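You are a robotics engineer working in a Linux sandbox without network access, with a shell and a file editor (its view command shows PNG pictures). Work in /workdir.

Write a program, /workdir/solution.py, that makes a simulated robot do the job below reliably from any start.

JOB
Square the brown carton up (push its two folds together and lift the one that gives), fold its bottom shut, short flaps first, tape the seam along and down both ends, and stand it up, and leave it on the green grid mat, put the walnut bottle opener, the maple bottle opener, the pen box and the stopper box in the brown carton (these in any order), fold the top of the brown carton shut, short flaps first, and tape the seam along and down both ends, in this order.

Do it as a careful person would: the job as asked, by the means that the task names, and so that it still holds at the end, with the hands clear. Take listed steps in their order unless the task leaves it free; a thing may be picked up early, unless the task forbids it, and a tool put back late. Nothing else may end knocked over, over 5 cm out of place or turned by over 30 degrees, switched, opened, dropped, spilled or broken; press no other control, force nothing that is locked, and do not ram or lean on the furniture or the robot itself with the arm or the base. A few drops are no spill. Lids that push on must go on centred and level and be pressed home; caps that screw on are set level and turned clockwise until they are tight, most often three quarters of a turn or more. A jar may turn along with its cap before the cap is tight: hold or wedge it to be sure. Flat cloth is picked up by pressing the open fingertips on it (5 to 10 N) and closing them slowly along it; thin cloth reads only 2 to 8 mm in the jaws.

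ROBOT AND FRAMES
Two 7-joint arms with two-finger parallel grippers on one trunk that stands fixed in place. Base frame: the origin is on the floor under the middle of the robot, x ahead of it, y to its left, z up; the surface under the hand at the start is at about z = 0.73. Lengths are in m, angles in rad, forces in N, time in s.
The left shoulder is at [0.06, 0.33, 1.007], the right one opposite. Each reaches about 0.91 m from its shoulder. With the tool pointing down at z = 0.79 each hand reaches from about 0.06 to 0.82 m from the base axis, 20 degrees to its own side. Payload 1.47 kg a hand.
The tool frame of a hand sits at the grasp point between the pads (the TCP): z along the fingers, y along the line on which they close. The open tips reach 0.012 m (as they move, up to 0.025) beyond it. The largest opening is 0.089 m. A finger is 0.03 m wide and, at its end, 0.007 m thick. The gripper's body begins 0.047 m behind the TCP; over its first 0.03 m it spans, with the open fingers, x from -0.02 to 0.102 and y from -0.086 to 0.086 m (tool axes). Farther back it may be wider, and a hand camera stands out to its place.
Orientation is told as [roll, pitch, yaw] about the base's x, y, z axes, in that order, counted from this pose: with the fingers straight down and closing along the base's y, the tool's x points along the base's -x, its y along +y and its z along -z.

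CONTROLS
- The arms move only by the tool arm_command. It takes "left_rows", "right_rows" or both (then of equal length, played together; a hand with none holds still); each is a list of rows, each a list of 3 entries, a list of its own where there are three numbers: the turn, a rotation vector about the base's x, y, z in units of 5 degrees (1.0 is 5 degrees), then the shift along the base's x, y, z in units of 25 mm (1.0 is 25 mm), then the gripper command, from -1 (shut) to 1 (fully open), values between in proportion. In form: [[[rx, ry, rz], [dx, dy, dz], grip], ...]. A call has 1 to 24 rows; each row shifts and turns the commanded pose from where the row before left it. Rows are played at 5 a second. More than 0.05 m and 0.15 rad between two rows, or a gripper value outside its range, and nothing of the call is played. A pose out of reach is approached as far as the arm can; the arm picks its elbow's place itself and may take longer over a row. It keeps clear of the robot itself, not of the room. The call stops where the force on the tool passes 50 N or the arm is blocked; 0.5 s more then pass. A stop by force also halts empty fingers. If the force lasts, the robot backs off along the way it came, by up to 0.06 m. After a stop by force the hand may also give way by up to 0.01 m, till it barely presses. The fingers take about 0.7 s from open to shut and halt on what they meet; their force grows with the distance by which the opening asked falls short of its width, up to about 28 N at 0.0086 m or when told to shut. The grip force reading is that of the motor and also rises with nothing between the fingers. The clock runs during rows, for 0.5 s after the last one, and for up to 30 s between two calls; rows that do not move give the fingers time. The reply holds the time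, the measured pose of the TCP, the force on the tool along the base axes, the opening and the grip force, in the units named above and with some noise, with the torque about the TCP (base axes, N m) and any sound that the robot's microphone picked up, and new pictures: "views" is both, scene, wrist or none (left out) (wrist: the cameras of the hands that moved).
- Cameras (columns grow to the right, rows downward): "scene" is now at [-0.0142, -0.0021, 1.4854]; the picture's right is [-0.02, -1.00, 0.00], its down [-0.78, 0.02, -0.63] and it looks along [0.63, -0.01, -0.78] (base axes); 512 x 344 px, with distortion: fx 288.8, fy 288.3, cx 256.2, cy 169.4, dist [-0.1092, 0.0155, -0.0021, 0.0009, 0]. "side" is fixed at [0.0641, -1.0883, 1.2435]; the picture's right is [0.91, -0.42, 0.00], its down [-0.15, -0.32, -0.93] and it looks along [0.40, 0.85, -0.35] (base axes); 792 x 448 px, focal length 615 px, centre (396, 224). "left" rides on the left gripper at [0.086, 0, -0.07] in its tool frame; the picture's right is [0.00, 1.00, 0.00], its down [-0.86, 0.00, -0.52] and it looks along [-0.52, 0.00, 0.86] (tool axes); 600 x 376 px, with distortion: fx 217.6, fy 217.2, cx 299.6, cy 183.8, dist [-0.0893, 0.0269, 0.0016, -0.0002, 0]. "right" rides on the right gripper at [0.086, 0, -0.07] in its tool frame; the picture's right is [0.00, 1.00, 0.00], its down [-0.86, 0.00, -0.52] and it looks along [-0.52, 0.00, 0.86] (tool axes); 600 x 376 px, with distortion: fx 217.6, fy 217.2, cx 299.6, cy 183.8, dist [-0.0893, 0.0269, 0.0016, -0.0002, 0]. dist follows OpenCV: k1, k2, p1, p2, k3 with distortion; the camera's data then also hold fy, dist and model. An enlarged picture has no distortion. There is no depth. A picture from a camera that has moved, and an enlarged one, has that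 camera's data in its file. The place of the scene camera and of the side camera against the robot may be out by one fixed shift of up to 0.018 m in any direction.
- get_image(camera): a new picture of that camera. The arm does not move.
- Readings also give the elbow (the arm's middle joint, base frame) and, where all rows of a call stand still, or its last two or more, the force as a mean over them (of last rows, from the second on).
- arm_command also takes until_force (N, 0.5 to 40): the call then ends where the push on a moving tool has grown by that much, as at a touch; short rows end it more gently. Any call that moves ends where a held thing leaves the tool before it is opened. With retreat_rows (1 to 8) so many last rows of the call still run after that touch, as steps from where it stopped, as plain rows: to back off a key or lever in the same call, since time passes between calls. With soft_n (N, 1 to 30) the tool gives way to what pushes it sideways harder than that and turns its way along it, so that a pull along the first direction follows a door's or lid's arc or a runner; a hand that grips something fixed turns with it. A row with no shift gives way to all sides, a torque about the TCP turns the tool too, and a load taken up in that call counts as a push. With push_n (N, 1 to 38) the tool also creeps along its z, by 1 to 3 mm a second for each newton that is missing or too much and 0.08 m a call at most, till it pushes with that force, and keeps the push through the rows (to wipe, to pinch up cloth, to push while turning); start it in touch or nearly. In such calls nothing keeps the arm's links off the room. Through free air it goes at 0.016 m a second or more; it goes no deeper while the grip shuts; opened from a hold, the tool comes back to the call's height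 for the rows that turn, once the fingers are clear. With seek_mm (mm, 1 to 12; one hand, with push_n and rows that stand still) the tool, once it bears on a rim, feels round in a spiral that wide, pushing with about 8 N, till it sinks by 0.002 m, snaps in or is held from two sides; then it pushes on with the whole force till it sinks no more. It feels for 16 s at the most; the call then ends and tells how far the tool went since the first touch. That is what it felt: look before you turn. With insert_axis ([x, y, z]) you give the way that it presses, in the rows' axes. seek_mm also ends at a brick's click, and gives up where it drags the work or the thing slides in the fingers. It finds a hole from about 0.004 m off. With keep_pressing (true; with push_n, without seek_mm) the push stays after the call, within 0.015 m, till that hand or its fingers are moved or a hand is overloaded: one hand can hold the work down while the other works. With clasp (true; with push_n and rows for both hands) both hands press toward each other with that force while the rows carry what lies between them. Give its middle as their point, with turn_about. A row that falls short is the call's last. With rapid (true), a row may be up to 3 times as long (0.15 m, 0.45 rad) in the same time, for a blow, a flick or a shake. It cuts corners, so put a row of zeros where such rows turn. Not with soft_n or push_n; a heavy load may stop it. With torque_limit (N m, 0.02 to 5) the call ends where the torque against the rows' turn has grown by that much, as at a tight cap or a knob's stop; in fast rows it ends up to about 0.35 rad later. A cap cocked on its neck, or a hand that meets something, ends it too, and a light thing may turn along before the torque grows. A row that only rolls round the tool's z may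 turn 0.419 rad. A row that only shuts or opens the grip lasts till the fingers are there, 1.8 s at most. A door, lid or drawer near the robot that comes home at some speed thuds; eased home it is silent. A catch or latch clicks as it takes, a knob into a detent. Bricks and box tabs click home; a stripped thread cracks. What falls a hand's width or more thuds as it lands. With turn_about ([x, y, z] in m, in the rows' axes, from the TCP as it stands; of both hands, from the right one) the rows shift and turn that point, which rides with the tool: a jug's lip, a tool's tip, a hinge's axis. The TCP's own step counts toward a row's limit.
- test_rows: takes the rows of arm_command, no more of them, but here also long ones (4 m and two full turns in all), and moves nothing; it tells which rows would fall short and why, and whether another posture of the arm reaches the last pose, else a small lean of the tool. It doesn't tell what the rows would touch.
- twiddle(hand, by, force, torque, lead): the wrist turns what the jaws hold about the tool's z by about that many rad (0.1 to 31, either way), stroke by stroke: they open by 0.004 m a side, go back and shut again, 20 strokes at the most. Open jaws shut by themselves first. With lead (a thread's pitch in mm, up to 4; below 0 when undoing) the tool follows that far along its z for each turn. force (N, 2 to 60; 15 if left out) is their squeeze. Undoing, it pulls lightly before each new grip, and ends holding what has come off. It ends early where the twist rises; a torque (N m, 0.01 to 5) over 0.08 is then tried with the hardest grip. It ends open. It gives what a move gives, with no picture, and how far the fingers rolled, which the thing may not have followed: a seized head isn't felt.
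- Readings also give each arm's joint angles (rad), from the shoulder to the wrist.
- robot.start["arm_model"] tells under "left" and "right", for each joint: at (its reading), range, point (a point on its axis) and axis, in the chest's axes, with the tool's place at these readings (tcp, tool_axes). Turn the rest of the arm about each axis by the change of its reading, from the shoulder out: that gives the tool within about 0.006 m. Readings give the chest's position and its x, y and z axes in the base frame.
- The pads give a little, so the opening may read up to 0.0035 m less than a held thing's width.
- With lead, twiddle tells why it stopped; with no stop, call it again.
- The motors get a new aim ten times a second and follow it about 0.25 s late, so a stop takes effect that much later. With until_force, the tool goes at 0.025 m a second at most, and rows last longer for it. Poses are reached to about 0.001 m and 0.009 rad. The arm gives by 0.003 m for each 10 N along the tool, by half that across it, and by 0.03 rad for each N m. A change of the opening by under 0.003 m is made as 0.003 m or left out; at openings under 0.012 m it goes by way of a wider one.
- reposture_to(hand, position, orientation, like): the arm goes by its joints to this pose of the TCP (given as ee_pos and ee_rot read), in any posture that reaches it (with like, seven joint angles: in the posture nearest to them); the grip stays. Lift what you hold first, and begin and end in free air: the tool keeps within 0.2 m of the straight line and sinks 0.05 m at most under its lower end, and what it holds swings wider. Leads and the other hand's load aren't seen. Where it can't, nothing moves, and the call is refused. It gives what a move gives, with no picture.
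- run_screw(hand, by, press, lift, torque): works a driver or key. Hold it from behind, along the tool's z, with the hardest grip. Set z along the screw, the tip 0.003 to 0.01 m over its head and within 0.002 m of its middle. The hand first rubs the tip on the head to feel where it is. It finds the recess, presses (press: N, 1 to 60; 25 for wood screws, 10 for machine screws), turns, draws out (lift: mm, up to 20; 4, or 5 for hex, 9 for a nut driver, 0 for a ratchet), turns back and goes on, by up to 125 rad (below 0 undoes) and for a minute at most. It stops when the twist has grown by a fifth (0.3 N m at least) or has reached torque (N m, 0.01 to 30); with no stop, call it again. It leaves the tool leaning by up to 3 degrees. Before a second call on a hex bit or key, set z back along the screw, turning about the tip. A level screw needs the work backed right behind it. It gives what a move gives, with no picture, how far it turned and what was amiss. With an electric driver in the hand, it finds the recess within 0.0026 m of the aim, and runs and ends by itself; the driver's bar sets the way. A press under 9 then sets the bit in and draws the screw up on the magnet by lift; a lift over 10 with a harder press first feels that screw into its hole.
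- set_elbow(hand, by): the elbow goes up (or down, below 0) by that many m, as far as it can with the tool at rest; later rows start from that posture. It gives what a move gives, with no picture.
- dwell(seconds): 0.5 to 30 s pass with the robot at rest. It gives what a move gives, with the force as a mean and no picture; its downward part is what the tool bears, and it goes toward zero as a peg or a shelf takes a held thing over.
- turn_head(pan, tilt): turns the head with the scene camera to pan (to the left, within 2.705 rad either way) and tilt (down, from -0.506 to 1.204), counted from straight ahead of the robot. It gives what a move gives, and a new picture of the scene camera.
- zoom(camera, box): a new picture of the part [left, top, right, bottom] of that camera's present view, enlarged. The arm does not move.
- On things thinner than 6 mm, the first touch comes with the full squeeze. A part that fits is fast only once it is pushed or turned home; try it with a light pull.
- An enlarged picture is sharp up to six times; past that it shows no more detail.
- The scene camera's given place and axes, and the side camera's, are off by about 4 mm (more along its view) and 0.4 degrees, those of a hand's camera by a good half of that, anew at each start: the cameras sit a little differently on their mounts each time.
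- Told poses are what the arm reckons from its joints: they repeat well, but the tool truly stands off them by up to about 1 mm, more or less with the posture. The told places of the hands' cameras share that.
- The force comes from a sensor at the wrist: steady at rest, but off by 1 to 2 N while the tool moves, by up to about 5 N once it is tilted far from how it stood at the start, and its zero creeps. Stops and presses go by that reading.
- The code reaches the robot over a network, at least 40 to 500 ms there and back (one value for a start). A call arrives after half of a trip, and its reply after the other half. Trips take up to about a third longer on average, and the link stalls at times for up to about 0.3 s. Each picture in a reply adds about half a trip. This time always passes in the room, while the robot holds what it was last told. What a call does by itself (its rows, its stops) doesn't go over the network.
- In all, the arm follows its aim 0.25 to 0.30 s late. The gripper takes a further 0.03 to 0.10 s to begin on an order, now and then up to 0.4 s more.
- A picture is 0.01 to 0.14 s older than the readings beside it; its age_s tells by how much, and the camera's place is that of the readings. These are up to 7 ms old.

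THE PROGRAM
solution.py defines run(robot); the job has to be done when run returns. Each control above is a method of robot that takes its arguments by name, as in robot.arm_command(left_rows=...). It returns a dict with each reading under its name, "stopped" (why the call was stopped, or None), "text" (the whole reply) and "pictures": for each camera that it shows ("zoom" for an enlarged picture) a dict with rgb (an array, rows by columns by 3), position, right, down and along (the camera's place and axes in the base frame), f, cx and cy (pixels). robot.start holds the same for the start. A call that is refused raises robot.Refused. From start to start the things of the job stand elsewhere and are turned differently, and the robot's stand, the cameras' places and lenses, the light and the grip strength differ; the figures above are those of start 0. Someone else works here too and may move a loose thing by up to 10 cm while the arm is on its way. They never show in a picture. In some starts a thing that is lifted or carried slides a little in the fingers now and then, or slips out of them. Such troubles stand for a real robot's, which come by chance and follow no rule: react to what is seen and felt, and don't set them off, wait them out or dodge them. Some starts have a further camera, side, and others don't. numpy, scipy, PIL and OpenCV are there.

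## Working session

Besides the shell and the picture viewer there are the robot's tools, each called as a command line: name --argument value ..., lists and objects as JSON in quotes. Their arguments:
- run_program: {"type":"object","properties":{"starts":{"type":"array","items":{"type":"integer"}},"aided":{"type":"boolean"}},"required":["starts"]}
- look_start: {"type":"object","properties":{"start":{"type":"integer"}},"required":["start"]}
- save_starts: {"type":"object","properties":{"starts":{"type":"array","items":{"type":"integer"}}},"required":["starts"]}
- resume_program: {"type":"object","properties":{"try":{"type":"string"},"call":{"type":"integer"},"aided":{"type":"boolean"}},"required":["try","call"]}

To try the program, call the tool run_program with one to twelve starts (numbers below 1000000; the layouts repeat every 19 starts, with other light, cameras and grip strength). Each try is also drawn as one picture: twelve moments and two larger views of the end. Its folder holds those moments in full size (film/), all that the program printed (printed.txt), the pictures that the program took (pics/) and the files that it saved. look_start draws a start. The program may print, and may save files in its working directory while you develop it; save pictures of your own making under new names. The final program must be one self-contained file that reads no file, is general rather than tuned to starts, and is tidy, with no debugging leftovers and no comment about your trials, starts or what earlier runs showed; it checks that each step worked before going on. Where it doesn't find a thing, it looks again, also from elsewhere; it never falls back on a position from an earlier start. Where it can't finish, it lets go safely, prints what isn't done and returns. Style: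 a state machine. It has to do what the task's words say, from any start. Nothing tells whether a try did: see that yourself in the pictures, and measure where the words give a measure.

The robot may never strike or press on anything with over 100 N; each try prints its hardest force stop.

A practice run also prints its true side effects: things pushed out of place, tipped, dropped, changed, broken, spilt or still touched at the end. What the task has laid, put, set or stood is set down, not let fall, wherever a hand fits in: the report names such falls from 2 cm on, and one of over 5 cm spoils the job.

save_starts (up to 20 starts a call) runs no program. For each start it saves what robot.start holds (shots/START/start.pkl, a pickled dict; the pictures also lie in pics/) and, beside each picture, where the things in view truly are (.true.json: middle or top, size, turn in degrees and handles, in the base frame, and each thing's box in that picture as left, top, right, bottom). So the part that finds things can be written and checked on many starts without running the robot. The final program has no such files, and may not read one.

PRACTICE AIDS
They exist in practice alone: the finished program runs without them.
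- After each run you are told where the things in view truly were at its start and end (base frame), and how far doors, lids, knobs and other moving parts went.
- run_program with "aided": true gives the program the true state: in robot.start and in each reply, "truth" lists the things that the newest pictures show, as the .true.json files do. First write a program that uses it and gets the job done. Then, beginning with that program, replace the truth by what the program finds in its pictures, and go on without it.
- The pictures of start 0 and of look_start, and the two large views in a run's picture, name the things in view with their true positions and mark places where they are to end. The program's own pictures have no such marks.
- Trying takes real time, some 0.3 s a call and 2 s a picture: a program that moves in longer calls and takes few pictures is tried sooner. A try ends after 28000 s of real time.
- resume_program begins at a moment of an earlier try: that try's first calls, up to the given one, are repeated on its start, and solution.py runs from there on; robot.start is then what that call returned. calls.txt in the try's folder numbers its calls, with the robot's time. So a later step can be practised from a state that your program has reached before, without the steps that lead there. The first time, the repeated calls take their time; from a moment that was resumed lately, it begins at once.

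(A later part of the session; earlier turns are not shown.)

```bash
cd /workdir && cat src/a_base.py
```

```text
"""Squares, tapes, fills and closes a carton with two arms and a tape gun."""
import re
from collections import Counter, namedtuple
from itertools import product

import cv2
import numpy as np
from scipy import ndimage
from scipy.optimize import least_squares
from scipy.spatial.transform import Rotation

DEG = np.pi / 180
EX, EY, EZ = np.eye(3)
HANDS = ('left', 'right')
SIDE = {'left': 1, 'right': -1}
HAND_DOWN = np.diag([-1.0, 1.0, -1.0])
WIDEST = 0.089
FINGER_HALF = 0.015
WRIST, REACH = 0.247, 0.705
TABLE = 0.73

# The carton, between the middles of its boards.
HALF_LONG, HALF_WIDE, HALF_HIGH, FLAP, BOARD = 0.1118, 0.077, 0.048, 0.076, 0.0036
ON_FLAPS = TABLE + FLAP + HALF_HIGH
WORK_YAW = 15
MAT = (0.3, 0.45)

# The tape gun in its own frame: x from the handle to the nose, z up as it lies.
GUN_HEIGHT = 0.029
GUN_GRASP = np.array([-0.055, -0.017, 0.005])
GUN_ROLLER = np.array([0.141, -0.051, 0.0])
ROLLER_RADIUS = 0.012


class Trouble(Exception):
    """A step did not go as planned."""


class Slipped(Trouble):
    """A hand lost what it carried."""


# ---------------------------------------------------------------- geometry

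def vec(*numbers):
    return np.array(numbers, float)


def unit(v):
    return v / (np.linalg.norm(v, axis=-1, keepdims=True) + 1e-12)


def sin(degrees):
    return np.sin(degrees * DEG)


def cos(degrees):
    return np.cos(degrees * DEG)


def turn(axis, degrees):
    return Rotation.from_rotvec(np.asarray(axis, float) * degrees * DEG).as_matrix()


def turn_vector(rotation):
    return Rotation.from_matrix(rotation).as_rotvec()


def tool(along, camera):
    """The hand's axes, with its fingers along one direction and its camera toward another."""
    z = unit(along)
    x = unit(camera - z * (camera @ z))
    return np.column_stack([x, np.cross(z, x), z])


def leaning(camera, toward, degrees):
    """A hand that points down, with its wrist leaning toward a level direction."""
    return turn(unit(np.cross(EZ, toward)), degrees) @ tool(-EZ, camera)


def tip_reach(width):
    """How far the fingertips stand beyond the TCP at an opening."""
    return np.interp(width, [0, 0.03, 0.05, 0.07, WIDEST], [0.025, 0.025, 0.023, 0.019, 0.012])


class Place:
    """A level frame: where a thing is and how it is turned."""

    def __init__(self, x, y, z, yaw, shear=90.0):
        self.point, self.yaw, self.shear = vec(x, y, z), yaw, shear
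        self.axes = turn(EZ, yaw)
        self.ex, self.ey, _ = self.axes.T

    def at(self, x, y, z):
        return self.point + self.axes @ vec(x, y, z)

    def local(self, points):
        return (points - self.point) @ self.axes


# ---------------------------------------------------------------- motion

# Joint angles about which the arms work.
POSTURE = {
    'park': {'left': [-0.3, 0.0, 0.0, 2.1, 0.0, 1.0, -0.6], 'right': [0.3, 0.0, 0.0, 2.1, 0.0, 1.0, 0.6]},
    'lookout': {'left': [0.5, 0.0, -0.2, 1.9, 0.0, 1.2, -2.6], 'right': [-0.3, 0.1, 0.0, 1.8, 0.0, 1.3, 2.7]},
    'fold': {'left': [0.5, 0.6, 0.1, 1.6, 0.0, 0.9, 2.2], 'right': [0.0, 0.4, 0.0, 1.9, 0.0, 0.9, -1.5]},
    'upend': [-0.1, 0.65, 1.15, 2.72, 0.27, -1.26, -1.9],
    'pinch': {'left': [0.3, 0.6, 0.3, 1.3, 0.0, 0.9, 0.8], 'right': [0.0, 0.4, 0.0, 1.5, 0.0, 1.1, 0.0]},
    'gun': [-0.3, 0.3, 0.0, 1.8, 0.0, 0.9, 2.5],
    'tape': [-0.4, 0.26, -0.08, 2.35, 0.0, -1.03, 0.75],
    'fill': [-0.3, 0.2, 0.0, 1.8, 0.0, 1.1, 0.0],
    'clasp': {'left': [0.6, 0.3, -0.3, 2.3, 1.9, 1.1, -2.5], 'right': [-0.6, 0.9, 0.4, 1.4, 0.6, 1.5, -2.2]},
}
PARK = {'left': vec(0.36, 0.52, 1.12), 'right': vec(0.36, -0.56, 1.12)}
LOOKOUT = {'left': vec(0.45, 0.05, 1.06), 'right': vec(0.48, -0.52, 1.06)}


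class Chain:
    """The kinematics of one arm, used to pick postures that keep clear of the joints' limits."""

    def __init__(self, model, chest, chest_axes):
        self.zero = np.array(model['at'])
        self.low, self.high = np.array(model['range']).T
        self.points = chest + np.array(model['point']) @ chest_axes
        self.axes = np.array(model['axis']) @ chest_axes
        self.tcp = chest + np.array(model['tcp']) @ chest_axes
        self.tool = (np.array(model['tool_axes']) @ chest_axes).T

    def forward(self, joints):
        turns = Rotation.from_rotvec(self.axes * (joints - self.zero)[:, None]).as_matrix()
        rotation, shift, points, axes = np.eye(3), np.zeros(3), [], []
        for point, axis, turned in zip(self.points, self.axes, turns):
            points.append(rotation @ point + shift)
            axes.append(rotation @ axis)
            shift, rotation = shift + rotation @ (point - turned @ point), rotation @ turned
        tcp = rotation @ self.tcp + shift
        jacobian = np.vstack([np.cross(axes, tcp - points).T, 0.3 * np.array(axes).T])
        return tcp, rotation @ self.tool, jacobian, points

    def room(self, joints):
        return np.minimum(joints - self.low, self.high - joints).min()

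    def solve(self, point, axes, seed, ease=True):
        """The joint angles near the seed that reach a pose, eased off their limits; None if there are none."""
        joints = np.clip(seed, self.low, self.high)
        for count in range(0 if ease else 15, 60):
            tcp, rotation, jacobian, _ = self.forward(joints)
            error = np.r_[point - tcp, 0.3 * turn_vector(axes @ rotation.T)]
            if count >= 15 and np.linalg.norm(error) < 3e-4:
                return joints
            inverse = jacobian.T @ np.linalg.inv(jacobian @ jacobian.T + 1e-4 * np.eye(6))
            away = 2 * (np.clip(joints, self.low + 0.2, self.high - 0.2) - joints) * (count < 15)
            step = inverse @ (error - jacobian @ away) + away
            joints = np.clip(joints + step * min(1, 0.3 / (np.abs(step).max() + 1e-9)), self.low, self.high)
        return None


class Aim:
    """A waypoint of a hand; what is left out stays as it is."""

    def __init__(self, point=None, axes=None, width=None, rows=1):
        self.point, self.axes, self.width, self.rows = point, axes, width, rows


class Arms:
    """Keeps the commanded poses of the hands and turns waypoints into rows."""

    def __init__(self, robot):
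        self.robot = robot
        self.reading = robot.start
        chest = np.array(robot.start['chest position']), np.array(robot.start['chest axes'])
        self.chain = {hand: Chain(robot.start['arm_model'][hand], *chest) for hand in HANDS}
        self.point, self.axes, self.loads = {}, {}, {}
        self.opening = {hand: self.width(hand) for hand in HANDS}
        for hand in HANDS:
            self.sync(hand)

    def pose(self, hand):
        turned = Rotation.from_euler('xyz', self.reading[hand + '_ee_rot']).as_matrix()
        return np.array(self.reading[hand + '_ee_pos']), turned @ HAND_DOWN

    def force(self, hand):
        return np.array(self.reading[hand + '_ft_force'])

    def width(self, hand):
        return self.reading[hand + '_gripper_width']

    def joints(self, hand):
        return np.array(self.reading[hand + '_joint angles'])

    def spare_reach(self, hand, aim):
        """How much farther from the shoulder the wrist could be in a pose."""
        return REACH - np.linalg.norm(aim.point - WRIST * aim.axes[:, 2] - self.chain[hand].points[1])

    def balls(self, camera):
        """Balls (x, y, z, radius) that cover those parts of the arms that a camera may see."""
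        balls = []
        for hand in HANDS:
            point, axes = self.pose(hand)
            half, tip = self.width(hand) / 2, tip_reach(self.width(hand))
            parts = [(x, side * (half + y), z, radius) for side in (1, -1) for x in (-0.009, 0.009) for y, z, radius in
                     ((0.003, tip - 0.005, 0.01), (0.004, tip - 0.017, 0.011), (0.008, tip - 0.032, 0.015),
                      (0.018, -0.035, 0.02), (0.02, -0.055, 0.025))]
            if camera != hand:
                parts += [(0, 0, z, 0.06) for z in (-0.095, -0.13, -0.17, -0.21)] + [(0.085, 0, -0.09, 0.04)]
                joints = self.chain[hand].forward(self.joints(hand))[3]
                balls += [(*centre, 0.075) for first, last in zip(joints, joints[1:]) for centre in np.linspace(first, last, 7)]
            balls += [(*(point + axes @ part[:3]), part[3]) for part in parts]
        return np.array(balls)

    def heard(self, sound):
        return any(line.startswith('heard') and sound in line for line in self.reading['text'].splitlines())

    def sync(self, hand):
        self.point[hand], self.axes[hand] = self.pose(hand)

    def _rows(self, paths, step, swing):
        """Cuts the paths into rows; each row comes with the state that it ends in."""
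        state = {hand: (self.point[hand], self.axes[hand], self.opening[hand]) for hand in paths}
        rows = {hand: [] for hand in paths}
        for index in range(max(map(len, paths.values()))):
            legs, count = {}, 1
            for hand, path in paths.items():
                aim = path[index] if index < len(path) else Aim()
                point, axes, width = state[hand]
                shift = np.zeros(3) if aim.point is None else aim.point - point
                twist = np.zeros(3) if aim.axes is None else turn_vector(aim.axes @ axes.T)
                legs[hand] = shift, twist, width if aim.width is None else aim.width
                length = max(np.linalg.norm(shift) / step, np.linalg.norm(twist) / swing)
                count = max(count, aim.rows, int(np.ceil(length - 1e-6)))
            for hand, (shift, twist, width) in legs.items():
                grip = float(np.clip(2 * width / WIDEST - 1, -1, 1))
                row = [(twist / count / (5 * DEG)).tolist(), (shift / count / 0.025).tolist(), grip]
                for _ in range(count):
                    point, axes, _ = state[hand]
                    state[hand] = point + shift / count, turn(twist, 1 / count / DEG) @ axes, width
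                    rows[hand].append((row, state[hand]))
        return rows

    def move(self, step=0.04, swing=0.12, rest=0, touch=None, **paths):
        """Runs each named hand through its waypoints. Tells whether a touch ended the move."""
        paths = {hand: list(path) for hand, path in paths.items()}
        if rest:
            longest = max(map(len, paths.values()))
            for path in paths.values():
                path += [Aim()] * (longest - len(path)) + [Aim(rows=rest)]
        rows = self._rows(paths, step, swing)
        options = {} if touch is None else {'until_force': touch}
        for first in range(0, max(map(len, rows.values())), 24):
            part = {hand: rows[hand][first:first + 24] for hand in rows}
            try:
                self.reading = self.robot.arm_command(
                    **{hand + '_rows': [row for row, _ in part[hand]] for hand in part}, **options)
            except self.robot.Refused as refusal:
                raise Trouble(f'a move was refused: {refusal}')
            for hand in part:
                self.point[hand], self.axes[hand], self.opening[hand] = part[hand][-1][1]
            why = self.reading['stopped']
            if why:
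                for hand in HANDS:
                    self.sync(hand)
            self.check_loads()
            if why:
                if 'left the tool' in why:
                    reached = first + int(re.search(r'\d+', why).group()) - 1
                    return self.move(step, swing, 0, touch,
                                     **{hand: [Aim(*state) for _, state in rows[hand][reached:]] for hand in rows})
                if touch is None:
                    raise Trouble(why)
                return True
            for hand in part:
                self._check_arrival(hand)
        return False

    def check_loads(self):
        for hand, (name, width) in list(self.loads.items()):
            if self.width(hand) < width / 2:
                del self.loads[hand]
                raise Slipped(f'the {name} slipped out of the {hand} hand')

    def _check_arrival(self, hand):
        slack = 0.005 + 0.0008 * np.linalg.norm(self.force(hand))
        miss = np.linalg.norm(self.pose(hand)[0] - self.point[hand])
        if miss > slack:
            self.sync(hand)
            if miss > 0.03:
                raise Trouble(f'the {hand} hand fell short by {miss:.3f} m')

    def go(self, hand, *path, **options):
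        return self.move(**{hand: path}, **options)

    def shift(self, hand, by, **options):
        return self.go(hand, Aim(self.point[hand] + by), **options)

    def grasp(self, hand, name, least, most):
        """Shuts the fingers on a thing of a known width, which from then on is watched for slipping out."""
        self.go(hand, Aim(width=0, rows=5))
        if not least < self.width(hand) < most:
            raise Trouble(f'the {hand} hand did not get hold of the {name}')
        self.loads[hand] = name, self.width(hand)

    def release(self, hand, width):
        self.loads.pop(hand, None)
        self.go(hand, Aim(width=width, rows=4))

    def approach(self, newtons=6, **paths):
        """A slow move on which nothing ought to be met."""
        if self.move(step=0.005, swing=0.05, touch=newtons, **paths):
            raise Trouble('a hand met something on its way')

    def wind(self, hand, aim, **options):
        """Goes straight to a pose in free air, rolling the wrist the way round that keeps it off its limit."""
        point, axes, chain = self.point[hand], self.axes[hand], self.chain[hand]
        normal = np.cross(axes[:, 2], aim.axes[:, 2])
        tilt = np.arctan2(np.linalg.norm(normal), axes[:, 2] @ aim.axes[:, 2]) / DEG
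        normal = unit(normal)
        roll = turn_vector((turn(normal, tilt) @ axes).T @ aim.axes)[2] / DEG

        def path(degrees):
            return [Aim(point + (aim.point - point) * k, turn(normal, tilt * k) @ axes @ turn(EZ, degrees * k), aim.width)
                    for k in np.linspace(0, 1, int(abs(degrees) / 25) + 2)[1:]]

        def room(waypoints):
            joints = self.joints(hand)
            for waypoint in waypoints:
                joints = chain.solve(waypoint.point, waypoint.axes, joints, ease=False)
                if joints is None:
                    return -1.0
            return chain.high[6] - abs(joints[6])

        short, long = path(roll), path(roll - np.copysign(360, roll))
        self.go(hand, *(short if room(short) >= min(0.3, room(long)) else long), **options)

    def swing_to(self, hand, point, axes, like, splits=3):
        """Goes by the joints to a pose in free air, in a posture like the given one; in parts, if it would swing wide."""
        chain, start = self.chain[hand], self.joints(hand)
        solved = chain.solve(point, axes, np.array(like))
        goal = np.array(like) if solved is None else solved
        way = np.array([chain.forward(joints)[0] for joints in np.linspace(start, goal, 9)])
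        sag = way[[0, -1], 2].min() - way[:, 2].min()
        bow = np.linalg.norm(way - np.linspace(way[0], way[-1], 9), axis=1).max()
        if not splits or solved is None or (sag < 0.025 and bow < 0.2):
            angles = Rotation.from_matrix(axes @ HAND_DOWN).as_euler('xyz')
            try:
                self.reading = self.robot.reposture_to(
                    hand=hand, position=point.tolist(), orientation=angles.tolist(), like=goal.tolist())
            except self.robot.Refused as refusal:
                if not splits:
                    raise Trouble(f'a change of posture was refused: {refusal}')
            else:
                self.sync(hand)
                self.check_loads()
                if self.reading['stopped']:
                    raise Trouble(f"a change of posture was stopped: {self.reading['stopped']}")
                return
        between = (start + goal) / 2
        between += np.linalg.pinv(chain.forward(between)[2][:3]) @ ((sag + 0.03) * EZ)
        self.swing_to(hand, *chain.forward(between)[:2], between, splits - 1)
        self.swing_to(hand, point, axes, goal, splits - 1)

    def park(self, *hands):
        for hand in hands:
            self.swing_to(hand, PARK[hand], tool(-EZ, EX), POSTURE['park'][hand])

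    def press(self, hand, way, newtons, free, stiffness, most):
        """Creeps along a direction till the push over the free reading is as asked. Returns the way gone."""
        gone = 0.0
        for _ in range(14):
            lack = newtons + (self.force(hand) - free) @ way
            if -0.4 * newtons < lack < 0.2 * newtons:
                return gone
            step = np.clip(lack / stiffness, -0.004, 0.004)
            gone += step
            if gone > most:
                break
            self.shift(hand, step * way, rest=2)
        raise Trouble(f'the {hand} hand found nothing to press on')
```

```bash
cd /workdir && cat src/b_things.py src/c_eyes.py
```

```text
# ---------------------------------------------------------------- the things

FLAT, FOLD = (0.246, 0.372), {'left': 0.11, 'right': -0.26}
OPEN, HALF_SHUT, SHUT = (0, 0, 0, 0), (35, 52, 35, 52), (90, 90, 90, 90)
GUN = 'tape gun'
GUN_HOLD = tool(-EZ, -EX)

# A good's size; its berth in the carton; where along it and at what pitch it is held; the hand's roll in the berth.
Good = namedtuple('Good', 'size berth offset pitch roll')
GOODS = {
    'maple bottle opener': Good((0.128, 0.048, 0.022), (-0.016, -0.039), -0.011, 25, 10),
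    'stopper box': Good((0.095, 0.044, 0.038), (0.034, 0.052), 0.014, 0, -18),
    'walnut bottle opener': Good((0.128, 0.048, 0.022), (-0.016, -0.039), -0.011, 25, 10),
    'pen box': Good((0.15, 0.04, 0.026), (-0.016, -0.028), 0.0, 25, 10),
}
OPENER_SIDE = [(-0.064, 0.009), (-0.055, 0.0165), (0.025, 0.024), (0.048, 0.024), (0.059, 0.019), (0.064, 0.01)]

# A colour is a stroke of some radius in the plane of log(red / green) and log(green / blue); the table is at zero.
COLOURS = {
    'table': ((0.0, 0.0), (0.0, 0.0), 0.17),
    'mat': ((-0.42, 0.14), (-0.8, 0.2), 0.25),
    'carton': ((0.19, 0.29), (0.45, 0.9), 0.18),
    'tape': ((0.4, 0.8), (0.55, 1.3), 0.25),
    GUN: ((0.42, 0.85), (1.0, 0.14), 0.42),
    'maple bottle opener': ((0.03, 0.2), (0.1, 0.26), 0.11),
    'walnut bottle opener': ((0.2, 0.11), (0.3, 0.18), 0.12),
    'pen box': ((-0.28, -0.42), (-0.55, -0.65), 0.27),
    'stopper box': ((0.62, 0.08), (0.9, 0.1), 0.3),
}


# A shape is a list of convex bodies, each given by its corners.

def rectangle(long, wide, x=0.0, y=0.0):
    return [(x + i * long / 2, y + j * wide / 2) for i, j in ((1, 1), (-1, 1), (-1, -1), (1, -1))]


def prism(place, outline, low, high):
    flat = np.array(outline) @ place.axes.T[:2] + place.point * (1, 1, 0)
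    return np.vstack([flat + low * EZ, flat + high * EZ])


def mat_shape(place):
    return [prism(place, rectangle(*MAT), TABLE, TABLE + 0.0005)]


def good_shape(name, place):
    long, wide, high = GOODS[name].size
    outline = [(x, side * y) for x, y in OPENER_SIDE for side in (1, -1)] if 'opener' in name else rectangle(long, wide)
    return [prism(place, outline, TABLE, TABLE + high)]


def gun_shape(place):
    roll = [(0.036 + 0.054 * cos(angle), 0.009 + 0.054 * sin(angle)) for angle in range(0, 360, 15)]
    middle = TABLE + GUN_HEIGHT
    return [prism(place, roll, middle - 0.024, middle + 0.024),
            prism(place, rectangle(0.131, 0.021, -0.0875, -0.017), middle - 0.013, middle + 0.013)]


def carton_shape(middle, axes, shear, flaps):
    """The carton's walls and its eight flaps. The near, left, far and right upper ones are folded in by some angles."""
    inner = np.array(rectangle(-0.15, -0.22))[[0, 3, 2, 1]] @ [[sin(shear), -cos(shear), 0], EY]
    walls, bodies = [], []
    for first, last, high, angle in zip(inner, np.roll(inner, -1, axis=0), (0.048, 0.044) * 2, flaps):
        along = unit(last - first)
        inward = vec(along[1], -along[0], 0)
        board = np.array([first, last, last - BOARD * inward, first - BOARD * inward])
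        walls += [board + high * EZ, board - high * EZ]
        board = board + 0.003 * np.outer([1, -1, -1, 1], along)
        for hinge, way in ((high, cos(angle) * EZ + sin(angle) * inward), (-high, -EZ)):
            bodies.append(np.vstack([board, board + FLAP * way]) + hinge * EZ)
    return [middle + body @ axes.T for body in (np.vstack(walls), *bodies)]


def lying_shape(place):
    """The carton on one of its long walls; its place is under the middle of that wall."""
    middle = place.at(0, -0.075 * cos(place.shear), BOARD + 0.075 * sin(place.shear))
    return carton_shape(middle, np.column_stack([EZ, place.ey, -place.ex]), place.shear, OPEN)


def standing_shape(place, flaps):
    """The carton on its lower flaps, or on its bottom if it stands too low for that."""
    shape = carton_shape(place.point, place.axes, place.shear, flaps)
    return shape if place.point[2] > TABLE + 2 * HALF_HIGH else shape[:1] + shape[1::2]


def clearance(place, size, points):
    """The least level distance of some points from a rectangle."""
    over = np.abs(place.local(points)[:, :2]) - np.array(size) / 2
    return (np.linalg.norm(np.maximum(over, 0), axis=1) + np.minimum(over.max(axis=1), 0)).min()


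def apart(first, second):
    """How far two places of a thing are apart, a turn counted by the way that its ends go; the ends are alike."""
    return np.linalg.norm((first.point - second.point)[:2]) + 0.08 * abs(sin(first.yaw - second.yaw))


def footprint(shape):
    """Points close together all round the foot of a shape."""
    feet = [np.float32(body[:, :2]) for body in shape]
    hulls = [np.pad(cv2.convexHull(foot)[:, 0], ((0, 0), (0, 1))) for foot in feet]
    return np.vstack([np.linspace(first, last, 2 + int(np.linalg.norm(last - first) / 0.01))
                      for hull in hulls for first, last in zip(hull, np.roll(hull, 1, axis=0))])


# ---------------------------------------------------------------- seeing

Sighting = namedtuple('Sighting', 'place form score')


class View:
    """A picture with its camera. A fault is the camera's shift and turn off its told pose, in its own axes."""

    def __init__(self, camera, picture, balls, white=None):
        self.camera, self.picture = camera, picture
        self.told = np.array(picture['position']), np.array([picture[key] for key in ('right', 'down', 'along')]).T
        self.lens = np.array([[picture['f'], 0, picture['cx']], [0, picture.get('fy', picture['f']), picture['cy']], [0, 0, 1]])
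        self.dist = np.zeros(5) if picture.get('dist') is None else np.array(picture['dist'], float)
        self.correct(np.zeros(6))
        light = np.log(cv2.GaussianBlur(picture['rgb'].astype(np.float32), (0, 0), 0.7) + 6)
        self.tint = light[..., :2] - light[..., 1:]
        self.free = self._free_of(balls)
        self.white = self._table_tint(light[..., 1]) if white is None else white
        self.maps = {}

    def correct(self, fault):
        eye, axes = self.told
        self.eye, self.axes = eye + axes @ fault[:3], axes @ Rotation.from_rotvec(fault[3:]).as_matrix()

    def _free_of(self, balls):
        """One where no part of the arms is in the picture."""
        height, width = self.tint.shape[:2]
        grid = np.stack(np.meshgrid(np.arange(2.0, width, 4), np.arange(2.0, height, 4)), -1)
        flat = cv2.undistortPoints(grid.reshape(-1, 1, 2), self.lens, self.dist).reshape(grid.shape)
        rays = unit(np.dstack([flat, np.ones(grid.shape[:2])])) @ self.axes.T
        centres = balls[:, :3] - self.eye
        near = np.sqrt(np.maximum((centres ** 2).sum(1) - balls[:, 3] ** 2, 0))
        free = ~((rays @ centres.T > near) & (near > 0)).any(axis=2)
        return cv2.resize(free.astype(np.float32), (width, height), interpolation=cv2.INTER_NEAREST)

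    def _table_tint(self, light):
        points = vec(*product(np.arange(0.4, 0.75, 0.008), np.arange(-0.6, 0.35, 0.008), [TABLE]))
        red, blue, light, free = (self.read(image, points) for image in (*cv2.split(self.tint), light, self.free))
        plain = (free > 0.99) & (np.abs(red) < 0.17) & (np.abs(blue) < 0.22)
        if plain.sum() < 50:
            raise Trouble('the table is not in sight')
        plain &= light >= np.percentile(light[plain], 30)
        return vec(np.median(red[plain]), np.median(blue[plain]))

    def pixels(self, points):
        x, y, z = np.moveaxis((points - self.eye) @ self.axes, -1, 0)
        x, y = np.clip([x, y] / np.maximum(z, 1e-3), -3, 3)
        k1, k2, p1, p2, k3 = self.dist
        r2 = x * x + y * y
        gain = 1 + r2 * (k1 + r2 * (k2 + r2 * k3))
        bent = [x * gain + 2 * p1 * x * y + p2 * (r2 + 2 * x * x), y * gain + p1 * (r2 + 2 * y * y) + 2 * p2 * x * y]
        return np.stack(bent, -1) * self.lens.diagonal()[:2] + self.lens[:2, 2]

    def read(self, image, points):
        columns, rows = np.moveaxis(self.pixels(points) - 0.5, -1, 0)
        return ndimage.map_coordinates(image, [rows, columns], order=1)

    def likeness(self, colour):
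        """A map that is 1 where the picture has the colour, -1 where it has not, and 0 where it does not tell."""
        if colour not in self.maps:
            first, last, radius = map(np.array, COLOURS[colour])
            stroke, off = last - first, self.tint - self.white - first
            off = off - np.clip(off @ stroke / (stroke @ stroke + 1e-9), 0, 1)[..., None] * stroke
            like = np.clip(2.5 * (1 - np.linalg.norm(off, axis=2) / radius), -1, 1) * self.free
            self.maps[colour] = (like - self.likeness('table')) / 2 if colour == 'mat' else like
        return self.maps[colour]

    def rim(self, shape, spacing):
        """Points of a shape's outline as seen from here, as weights of its corners, with their outward normals."""
        corners = np.vstack(shape)
        pick, rays = np.eye(len(corners)), corners - self.eye
        weights, normals, cones = [], [], []
        for body in np.split(np.arange(len(corners)), np.cumsum([len(body) for body in shape])[:-1]):
            flat = rays[body] @ tool(rays[body].mean(0), vec(0.6, 0.8, 0))
            hull = body[cv2.convexHull(np.float32(flat[:, :2] / flat[:, 2:]), returnPoints=False).ravel()]
            cones.append(unit(np.cross(rays[np.roll(hull, -1)], rays[hull])))
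            for first, last, normal in zip(hull, np.roll(hull, -1), cones[-1]):
                count = int(np.linalg.norm(corners[last] - corners[first]) / spacing + 0.7)
                for share in (np.arange(count) + 0.5) / max(count, 1):
                    weights.append((1 - share) * pick[first] + share * pick[last])
                    normals.append(normal)
        weights, normals = np.array(weights), np.array(normals)
        beyond = weights @ rays + 0.0007 * normals
        bare = np.all([(beyond @ cone.T).max(axis=1) > 0 for cone in cones], axis=0)
        return weights[bare], normals[bare]

    def edges(self, shape, colour, reach):
        """The planes through the camera in which a colour ends near a shape's outline, and how many were looked for."""
        weights, normals = self.rim(shape, 0.005)
        points = weights @ np.vstack(shape)
        offsets = np.arange(-reach - 0.003, reach + 0.00301, 0.0005)
        across = points[:, None] + offsets[:, None] * normals[:, None]
        sums = np.cumsum(self.read(self.likeness(colour), across), axis=1)
        steps = (2 * sums[:, 6:-6] - sums[:, :-12] - sums[:, 12:]) / 6
        offsets = offsets[6:-6] + 0.00025
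        best = np.argmax(steps - 0.3 * np.abs(offsets) / reach, axis=1)
        in_sight = self.read(self.free, across).min(axis=1) > 0.5
        found = in_sight & (steps[np.arange(len(best)), best] > (1.25 if colour == 'mat' else 0.9))
        rays = unit(self._halfway(points + offsets[best, None] * normals, normals) - self.eye)
        planes = unit(normals - rays * (normals * rays).sum(1, keepdims=True)) @ self.axes
        return weights[found], planes[found], in_sight.sum()

    def _halfway(self, points, normals):
        """Moves points that are near an edge to where the colours of its two sides are mixed evenly."""
        half = 3 * np.linalg.norm(points - self.eye, axis=1, keepdims=True) / self.lens[0, 0] * normals
        across = points[:, None] + np.linspace(-1, 1, 13)[:, None] * half[:, None]
        rgb = np.dstack([self.read(plane, across) for plane in cv2.split(self.picture['rgb'].astype(np.float32))])
        rgb -= rgb[:, -2:].mean(1, keepdims=True)
        inner = rgb[:, :2].mean(1, keepdims=True)
        share = np.clip((rgb * inner).sum(2) / ((inner ** 2).sum(2) + 1), 0, 1).mean(1, keepdims=True)
        return points + (2 * share - 1) * 13 / 12 * half

    def misses(self, shape, edges):
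        weights, planes, _ = edges
        return ((weights @ np.vstack(shape) - self.eye) @ self.axes * planes).sum(1)

    def search(self, model, colour, guesses, span):
        """The best of some guesses at a model's numbers, each tried all over a span of x and y, the first two."""
        like, best = self.likeness(colour), (-np.inf, None)
        shifts = vec(*product(np.arange(-span[0], span[0], 0.005), np.arange(-span[1], span[1], 0.005), [0]))
        if len(guesses) > 1:
            shifts = shifts[self.read(like, model(guesses[0])[0].mean(0) + shifts) > -0.5]
        for guess in guesses if len(shifts) else ():
            shape = model(guess)
            weights, normals = self.rim(shape, np.ptp(np.vstack(shape), axis=0).max() / 12)
            points = weights @ np.vstack(shape) + shifts[:, None]
            scores = (self.read(like, points - 0.005 * normals) - self.read(like, points + 0.006 * normals)).mean(1)
            if scores.max() > best[0]:
                best = scores.max(), guess + np.pad(shifts[scores.argmax(), :2], (0, len(guess) - 2))
        return best[1]

    def fit(self, model, colour, start, spread):
        """Refines a model's numbers. Also tells what share of its outline in sight agrees, and what share is in sight."""
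        numbers = start
        for reach in (0.012, 0.008, 0.004):
            edges = self.edges(model(numbers), colour, reach)
            numbers = settle(lambda trial: self.misses(model(trial), edges) / (reach / 4), numbers, start, spread)
        agreed = (np.abs(self.misses(model(numbers), edges)) < 0.002).sum()
        return numbers, agreed / max(edges[2], 1), edges[2] / len(self.rim(model(numbers), 0.005)[0])


def settle(misses, numbers, start, spread):
    """The numbers that make the misses least, outliers aside, and stay within about a spread of the start."""
    def terms(scaled):
        miss = misses(start + scaled * spread)
        return np.r_[np.sign(miss) * np.sqrt(np.log1p(miss ** 2)), scaled]

    return start + least_squares(terms, (numbers - start) / spread, method='lm', max_nfev=30 * len(start)).x * spread


class Eyes:
    """Finds the things by laying their shapes over the pictures."""

    def __init__(self, robot, arms):
        self.robot, self.arms = robot, arms
        self.faults = {camera: np.zeros(6) for camera in ('scene', *HANDS)}
        self.white = {}
        self.scene = None

    def view(self, camera, picture):
        view = View(camera, picture, self.arms.balls(camera), self.white.get(camera))
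        self.white[camera] = view.white
        view.correct(self.faults[camera])
        return view

    def glance(self, hand):
        return self.view(hand, self.robot.get_image(camera=hand)['pictures'][hand])

    def face_table(self):
        self.scene = self.view('scene', self.robot.turn_head(pan=-0.12, tilt=0.88)['pictures']['scene'])

    def zoom(self, corners, margin):
        """An enlarged picture of the scene round some corners."""
        around = np.vstack([corners + vec(x, y, 0) for x, y in rectangle(2 * margin, 2 * margin)])
        pixels = np.clip(self.scene.pixels(around), 0, self.scene.free.shape[::-1])
        box = [*np.floor(pixels.min(0)), *np.ceil(pixels.max(0))]
        return self.view('scene', self.robot.zoom(camera='scene', box=[int(side) for side in box])['pictures']['zoom'])

    def calibrate(self, views):
        """Finds the mat, and the faults of the cameras with which all views agree on its outline."""
        def model(numbers):
            return mat_shape(Place(*numbers[:2], TABLE, numbers[2]))

        def posed(numbers):
            self.faults = dict(zip(self.faults, numbers[3:].reshape(3, 6)))
            for view in views:
                view.correct(self.faults[view.camera])
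            return model(numbers)

        def misses(numbers):
            shape = posed(numbers)
            return np.concatenate([view.misses(shape, marks) for view, marks in zip(views, edges)])

        def guess(view, near, span):
            return view.search(model, 'mat', [near], (span, span))

        rough = guess(self.scene, vec(0.56, -0.16, 0), 0.2)
        views = views + [self.zoom(model(rough)[0], 0.03)]
        own = [view.fit(model, 'mat', guess(view, rough, 0.04), vec(0.01, 0.01, 1))[0] for view in views]
        edges = [view.edges(model(numbers), 'mat', 0.006) for view, numbers in zip(views, own)]
        numbers = start = np.r_[np.median(own[:-1], axis=0), np.zeros(18)]
        spread = np.r_[0.02, 0.02, 2, [0.012] * 3, [0.004] * 3, ([0.002] * 3 + [0.003] * 3) * 2]
        for scale in (0.01, 0.002, 0.001):
            numbers = settle(lambda trial: misses(trial) / scale, numbers, start, spread)
            edges = [view.edges(posed(numbers), 'mat', 0.004) for view in views]
        if (np.abs(misses(numbers)) < 0.002).sum() < 150:
            raise Trouble('the mat was not found')
        self.scene.correct(self.faults['scene'])
        return Place(*numbers[:2], TABLE, numbers[2])

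    def locate(self, view, shape_at, colour, guesses, span, spread):
        """The place of a shape in a view, or None. Its numbers are x, y, yaw and whatever else the shape takes."""
        def model(numbers):
            return shape_at(Place(numbers[0], numbers[1], TABLE, numbers[2]), *numbers[3:])

        numbers = view.search(model, colour, guesses, span)
        if numbers is None:
            return None
        numbers, agreed, in_sight = view.fit(model, colour, numbers, vec(0.02, 0.02, *spread))
        return Sighting(Place(*numbers[:2], TABLE, numbers[2]), numbers[3:], agreed * min(1, in_sight / 0.5))

    def views(self, shape, margin, camera):
        """Views of a shape, one after the other: from one camera, or from 'any' when the hands are free."""
        if camera in HANDS:
            yield from (self.glance(camera) for _ in range(2))
            return
        corners = np.vstack(shape)
        yield from (self.zoom(corners, wider) for wider in (margin, margin + 0.1))
        if camera == 'any':
            hand = 'left' if corners[:, 1].mean() > -0.3 else 'right'
            self.arms.swing_to(hand, LOOKOUT[hand], HAND_DOWN, POSTURE['lookout'][hand])
            view = self.glance(hand)
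            self.arms.park(hand)
            yield view

    def seek(self, name, views, guess, span, turns, shape_at, colour, forms=((),), spread=()):
        """Looks in one view after the other till a thing is found, in the one of its forms that fits best."""
        for view in views:
            sightings = [self.locate(view, shape_at, colour, [vec(*guess.point[:2], guess.yaw + by, *form) for by in turns],
                                     span, (8, *spread)) for form in forms]
            best = max(filter(None, sightings), key=lambda sighting: sighting.score, default=None)
            if best and best.score > 0.55:
                return best
        raise Trouble(f'the {name} was not found')

    def good(self, name, guess, span=(0.12, 0.12), camera='scene'):
        turns = range(0, 360, 9) if 'opener' in name else range(-90, 90, 6)
        views = self.views(good_shape(name, guess), max(span) - 0.03, camera)
        return self.seek(name, views, guess, span, turns, lambda place: good_shape(name, place), name).place

    def gun(self, guess, span=(0.12, 0.12), camera='scene'):
        views = self.views(gun_shape(guess), max(span) - 0.06, camera)
        place = self.seek(GUN, views, guess, span, range(-60, 61, 5), gun_shape, GUN).place
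        return Place(*place.point[:2], TABLE + GUN_HEIGHT, place.yaw)

    def flat_carton(self, guess, camera='scene'):
        def shape_at(place):
            return lying_shape(Place(*place.point, place.yaw, 2))

        views = self.views(shape_at(guess), 0.08, camera)
        return self.seek('flat carton', views, guess, (0.16, 0.16), range(-45, 46, 3), shape_at, 'carton').place

    def lying_carton(self, guess):
        def shape_at(place, shear):
            return lying_shape(Place(*place.point, place.yaw, shear))

        views = self.views(lying_shape(guess), 0.04, 'scene')
        place, form, _ = self.seek('opened carton', views, guess, (0.12, 0.12), range(-24, 25, 4), shape_at, 'carton',
                                   [[guess.shear]], [15])
        return Place(*place.point, place.yaw, form[0])

    def any_carton(self, guess):
        """The unfolded carton, whether it lies or stands on its flaps."""
        def shape_at(place, shear, stands):
            if stands > 0.5:
                return standing_shape(Place(*place.point[:2], ON_FLAPS, place.yaw, shear), OPEN)
            return lying_shape(Place(*place.point, place.yaw, max(shear, 1)))

        forms = [(2, 0), (30, 0), (60, 0), (90, 0), (60, 1), (90, 1)]
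        place, (shear, stands), _ = self.seek('carton', self.views(mat_shape(guess), 0.08, 'any'), guess, (0.2, 0.25),
                                              range(-48, 49, 6), shape_at, 'carton', forms, [15, 0.001])
        return Place(*place.point[:2], ON_FLAPS if stands > 0.5 else TABLE, place.yaw, shear)

    def standing_carton(self, guess, *flaps, camera='scene'):
        """The standing carton, and the angles of its upper flaps, which are about like one of the given sets."""
        def shape_at(place, shear, *angles):
            return standing_shape(Place(*place.point[:2], guess.point[2], place.yaw, shear), angles)

        views = self.views(standing_shape(guess, flaps[0]), 0.03, camera)
        place, form, _ = self.seek('standing carton', views, guess, (0.12, 0.12), range(-24, 25, 4), shape_at, 'carton',
                                   [(guess.shear, *angles) for angles in flaps], [3 + abs(90 - guess.shear) / 3, 8, 8, 8, 8])
        return Place(*place.point[:2], guess.point[2], place.yaw, form[0]), form[1:]
```

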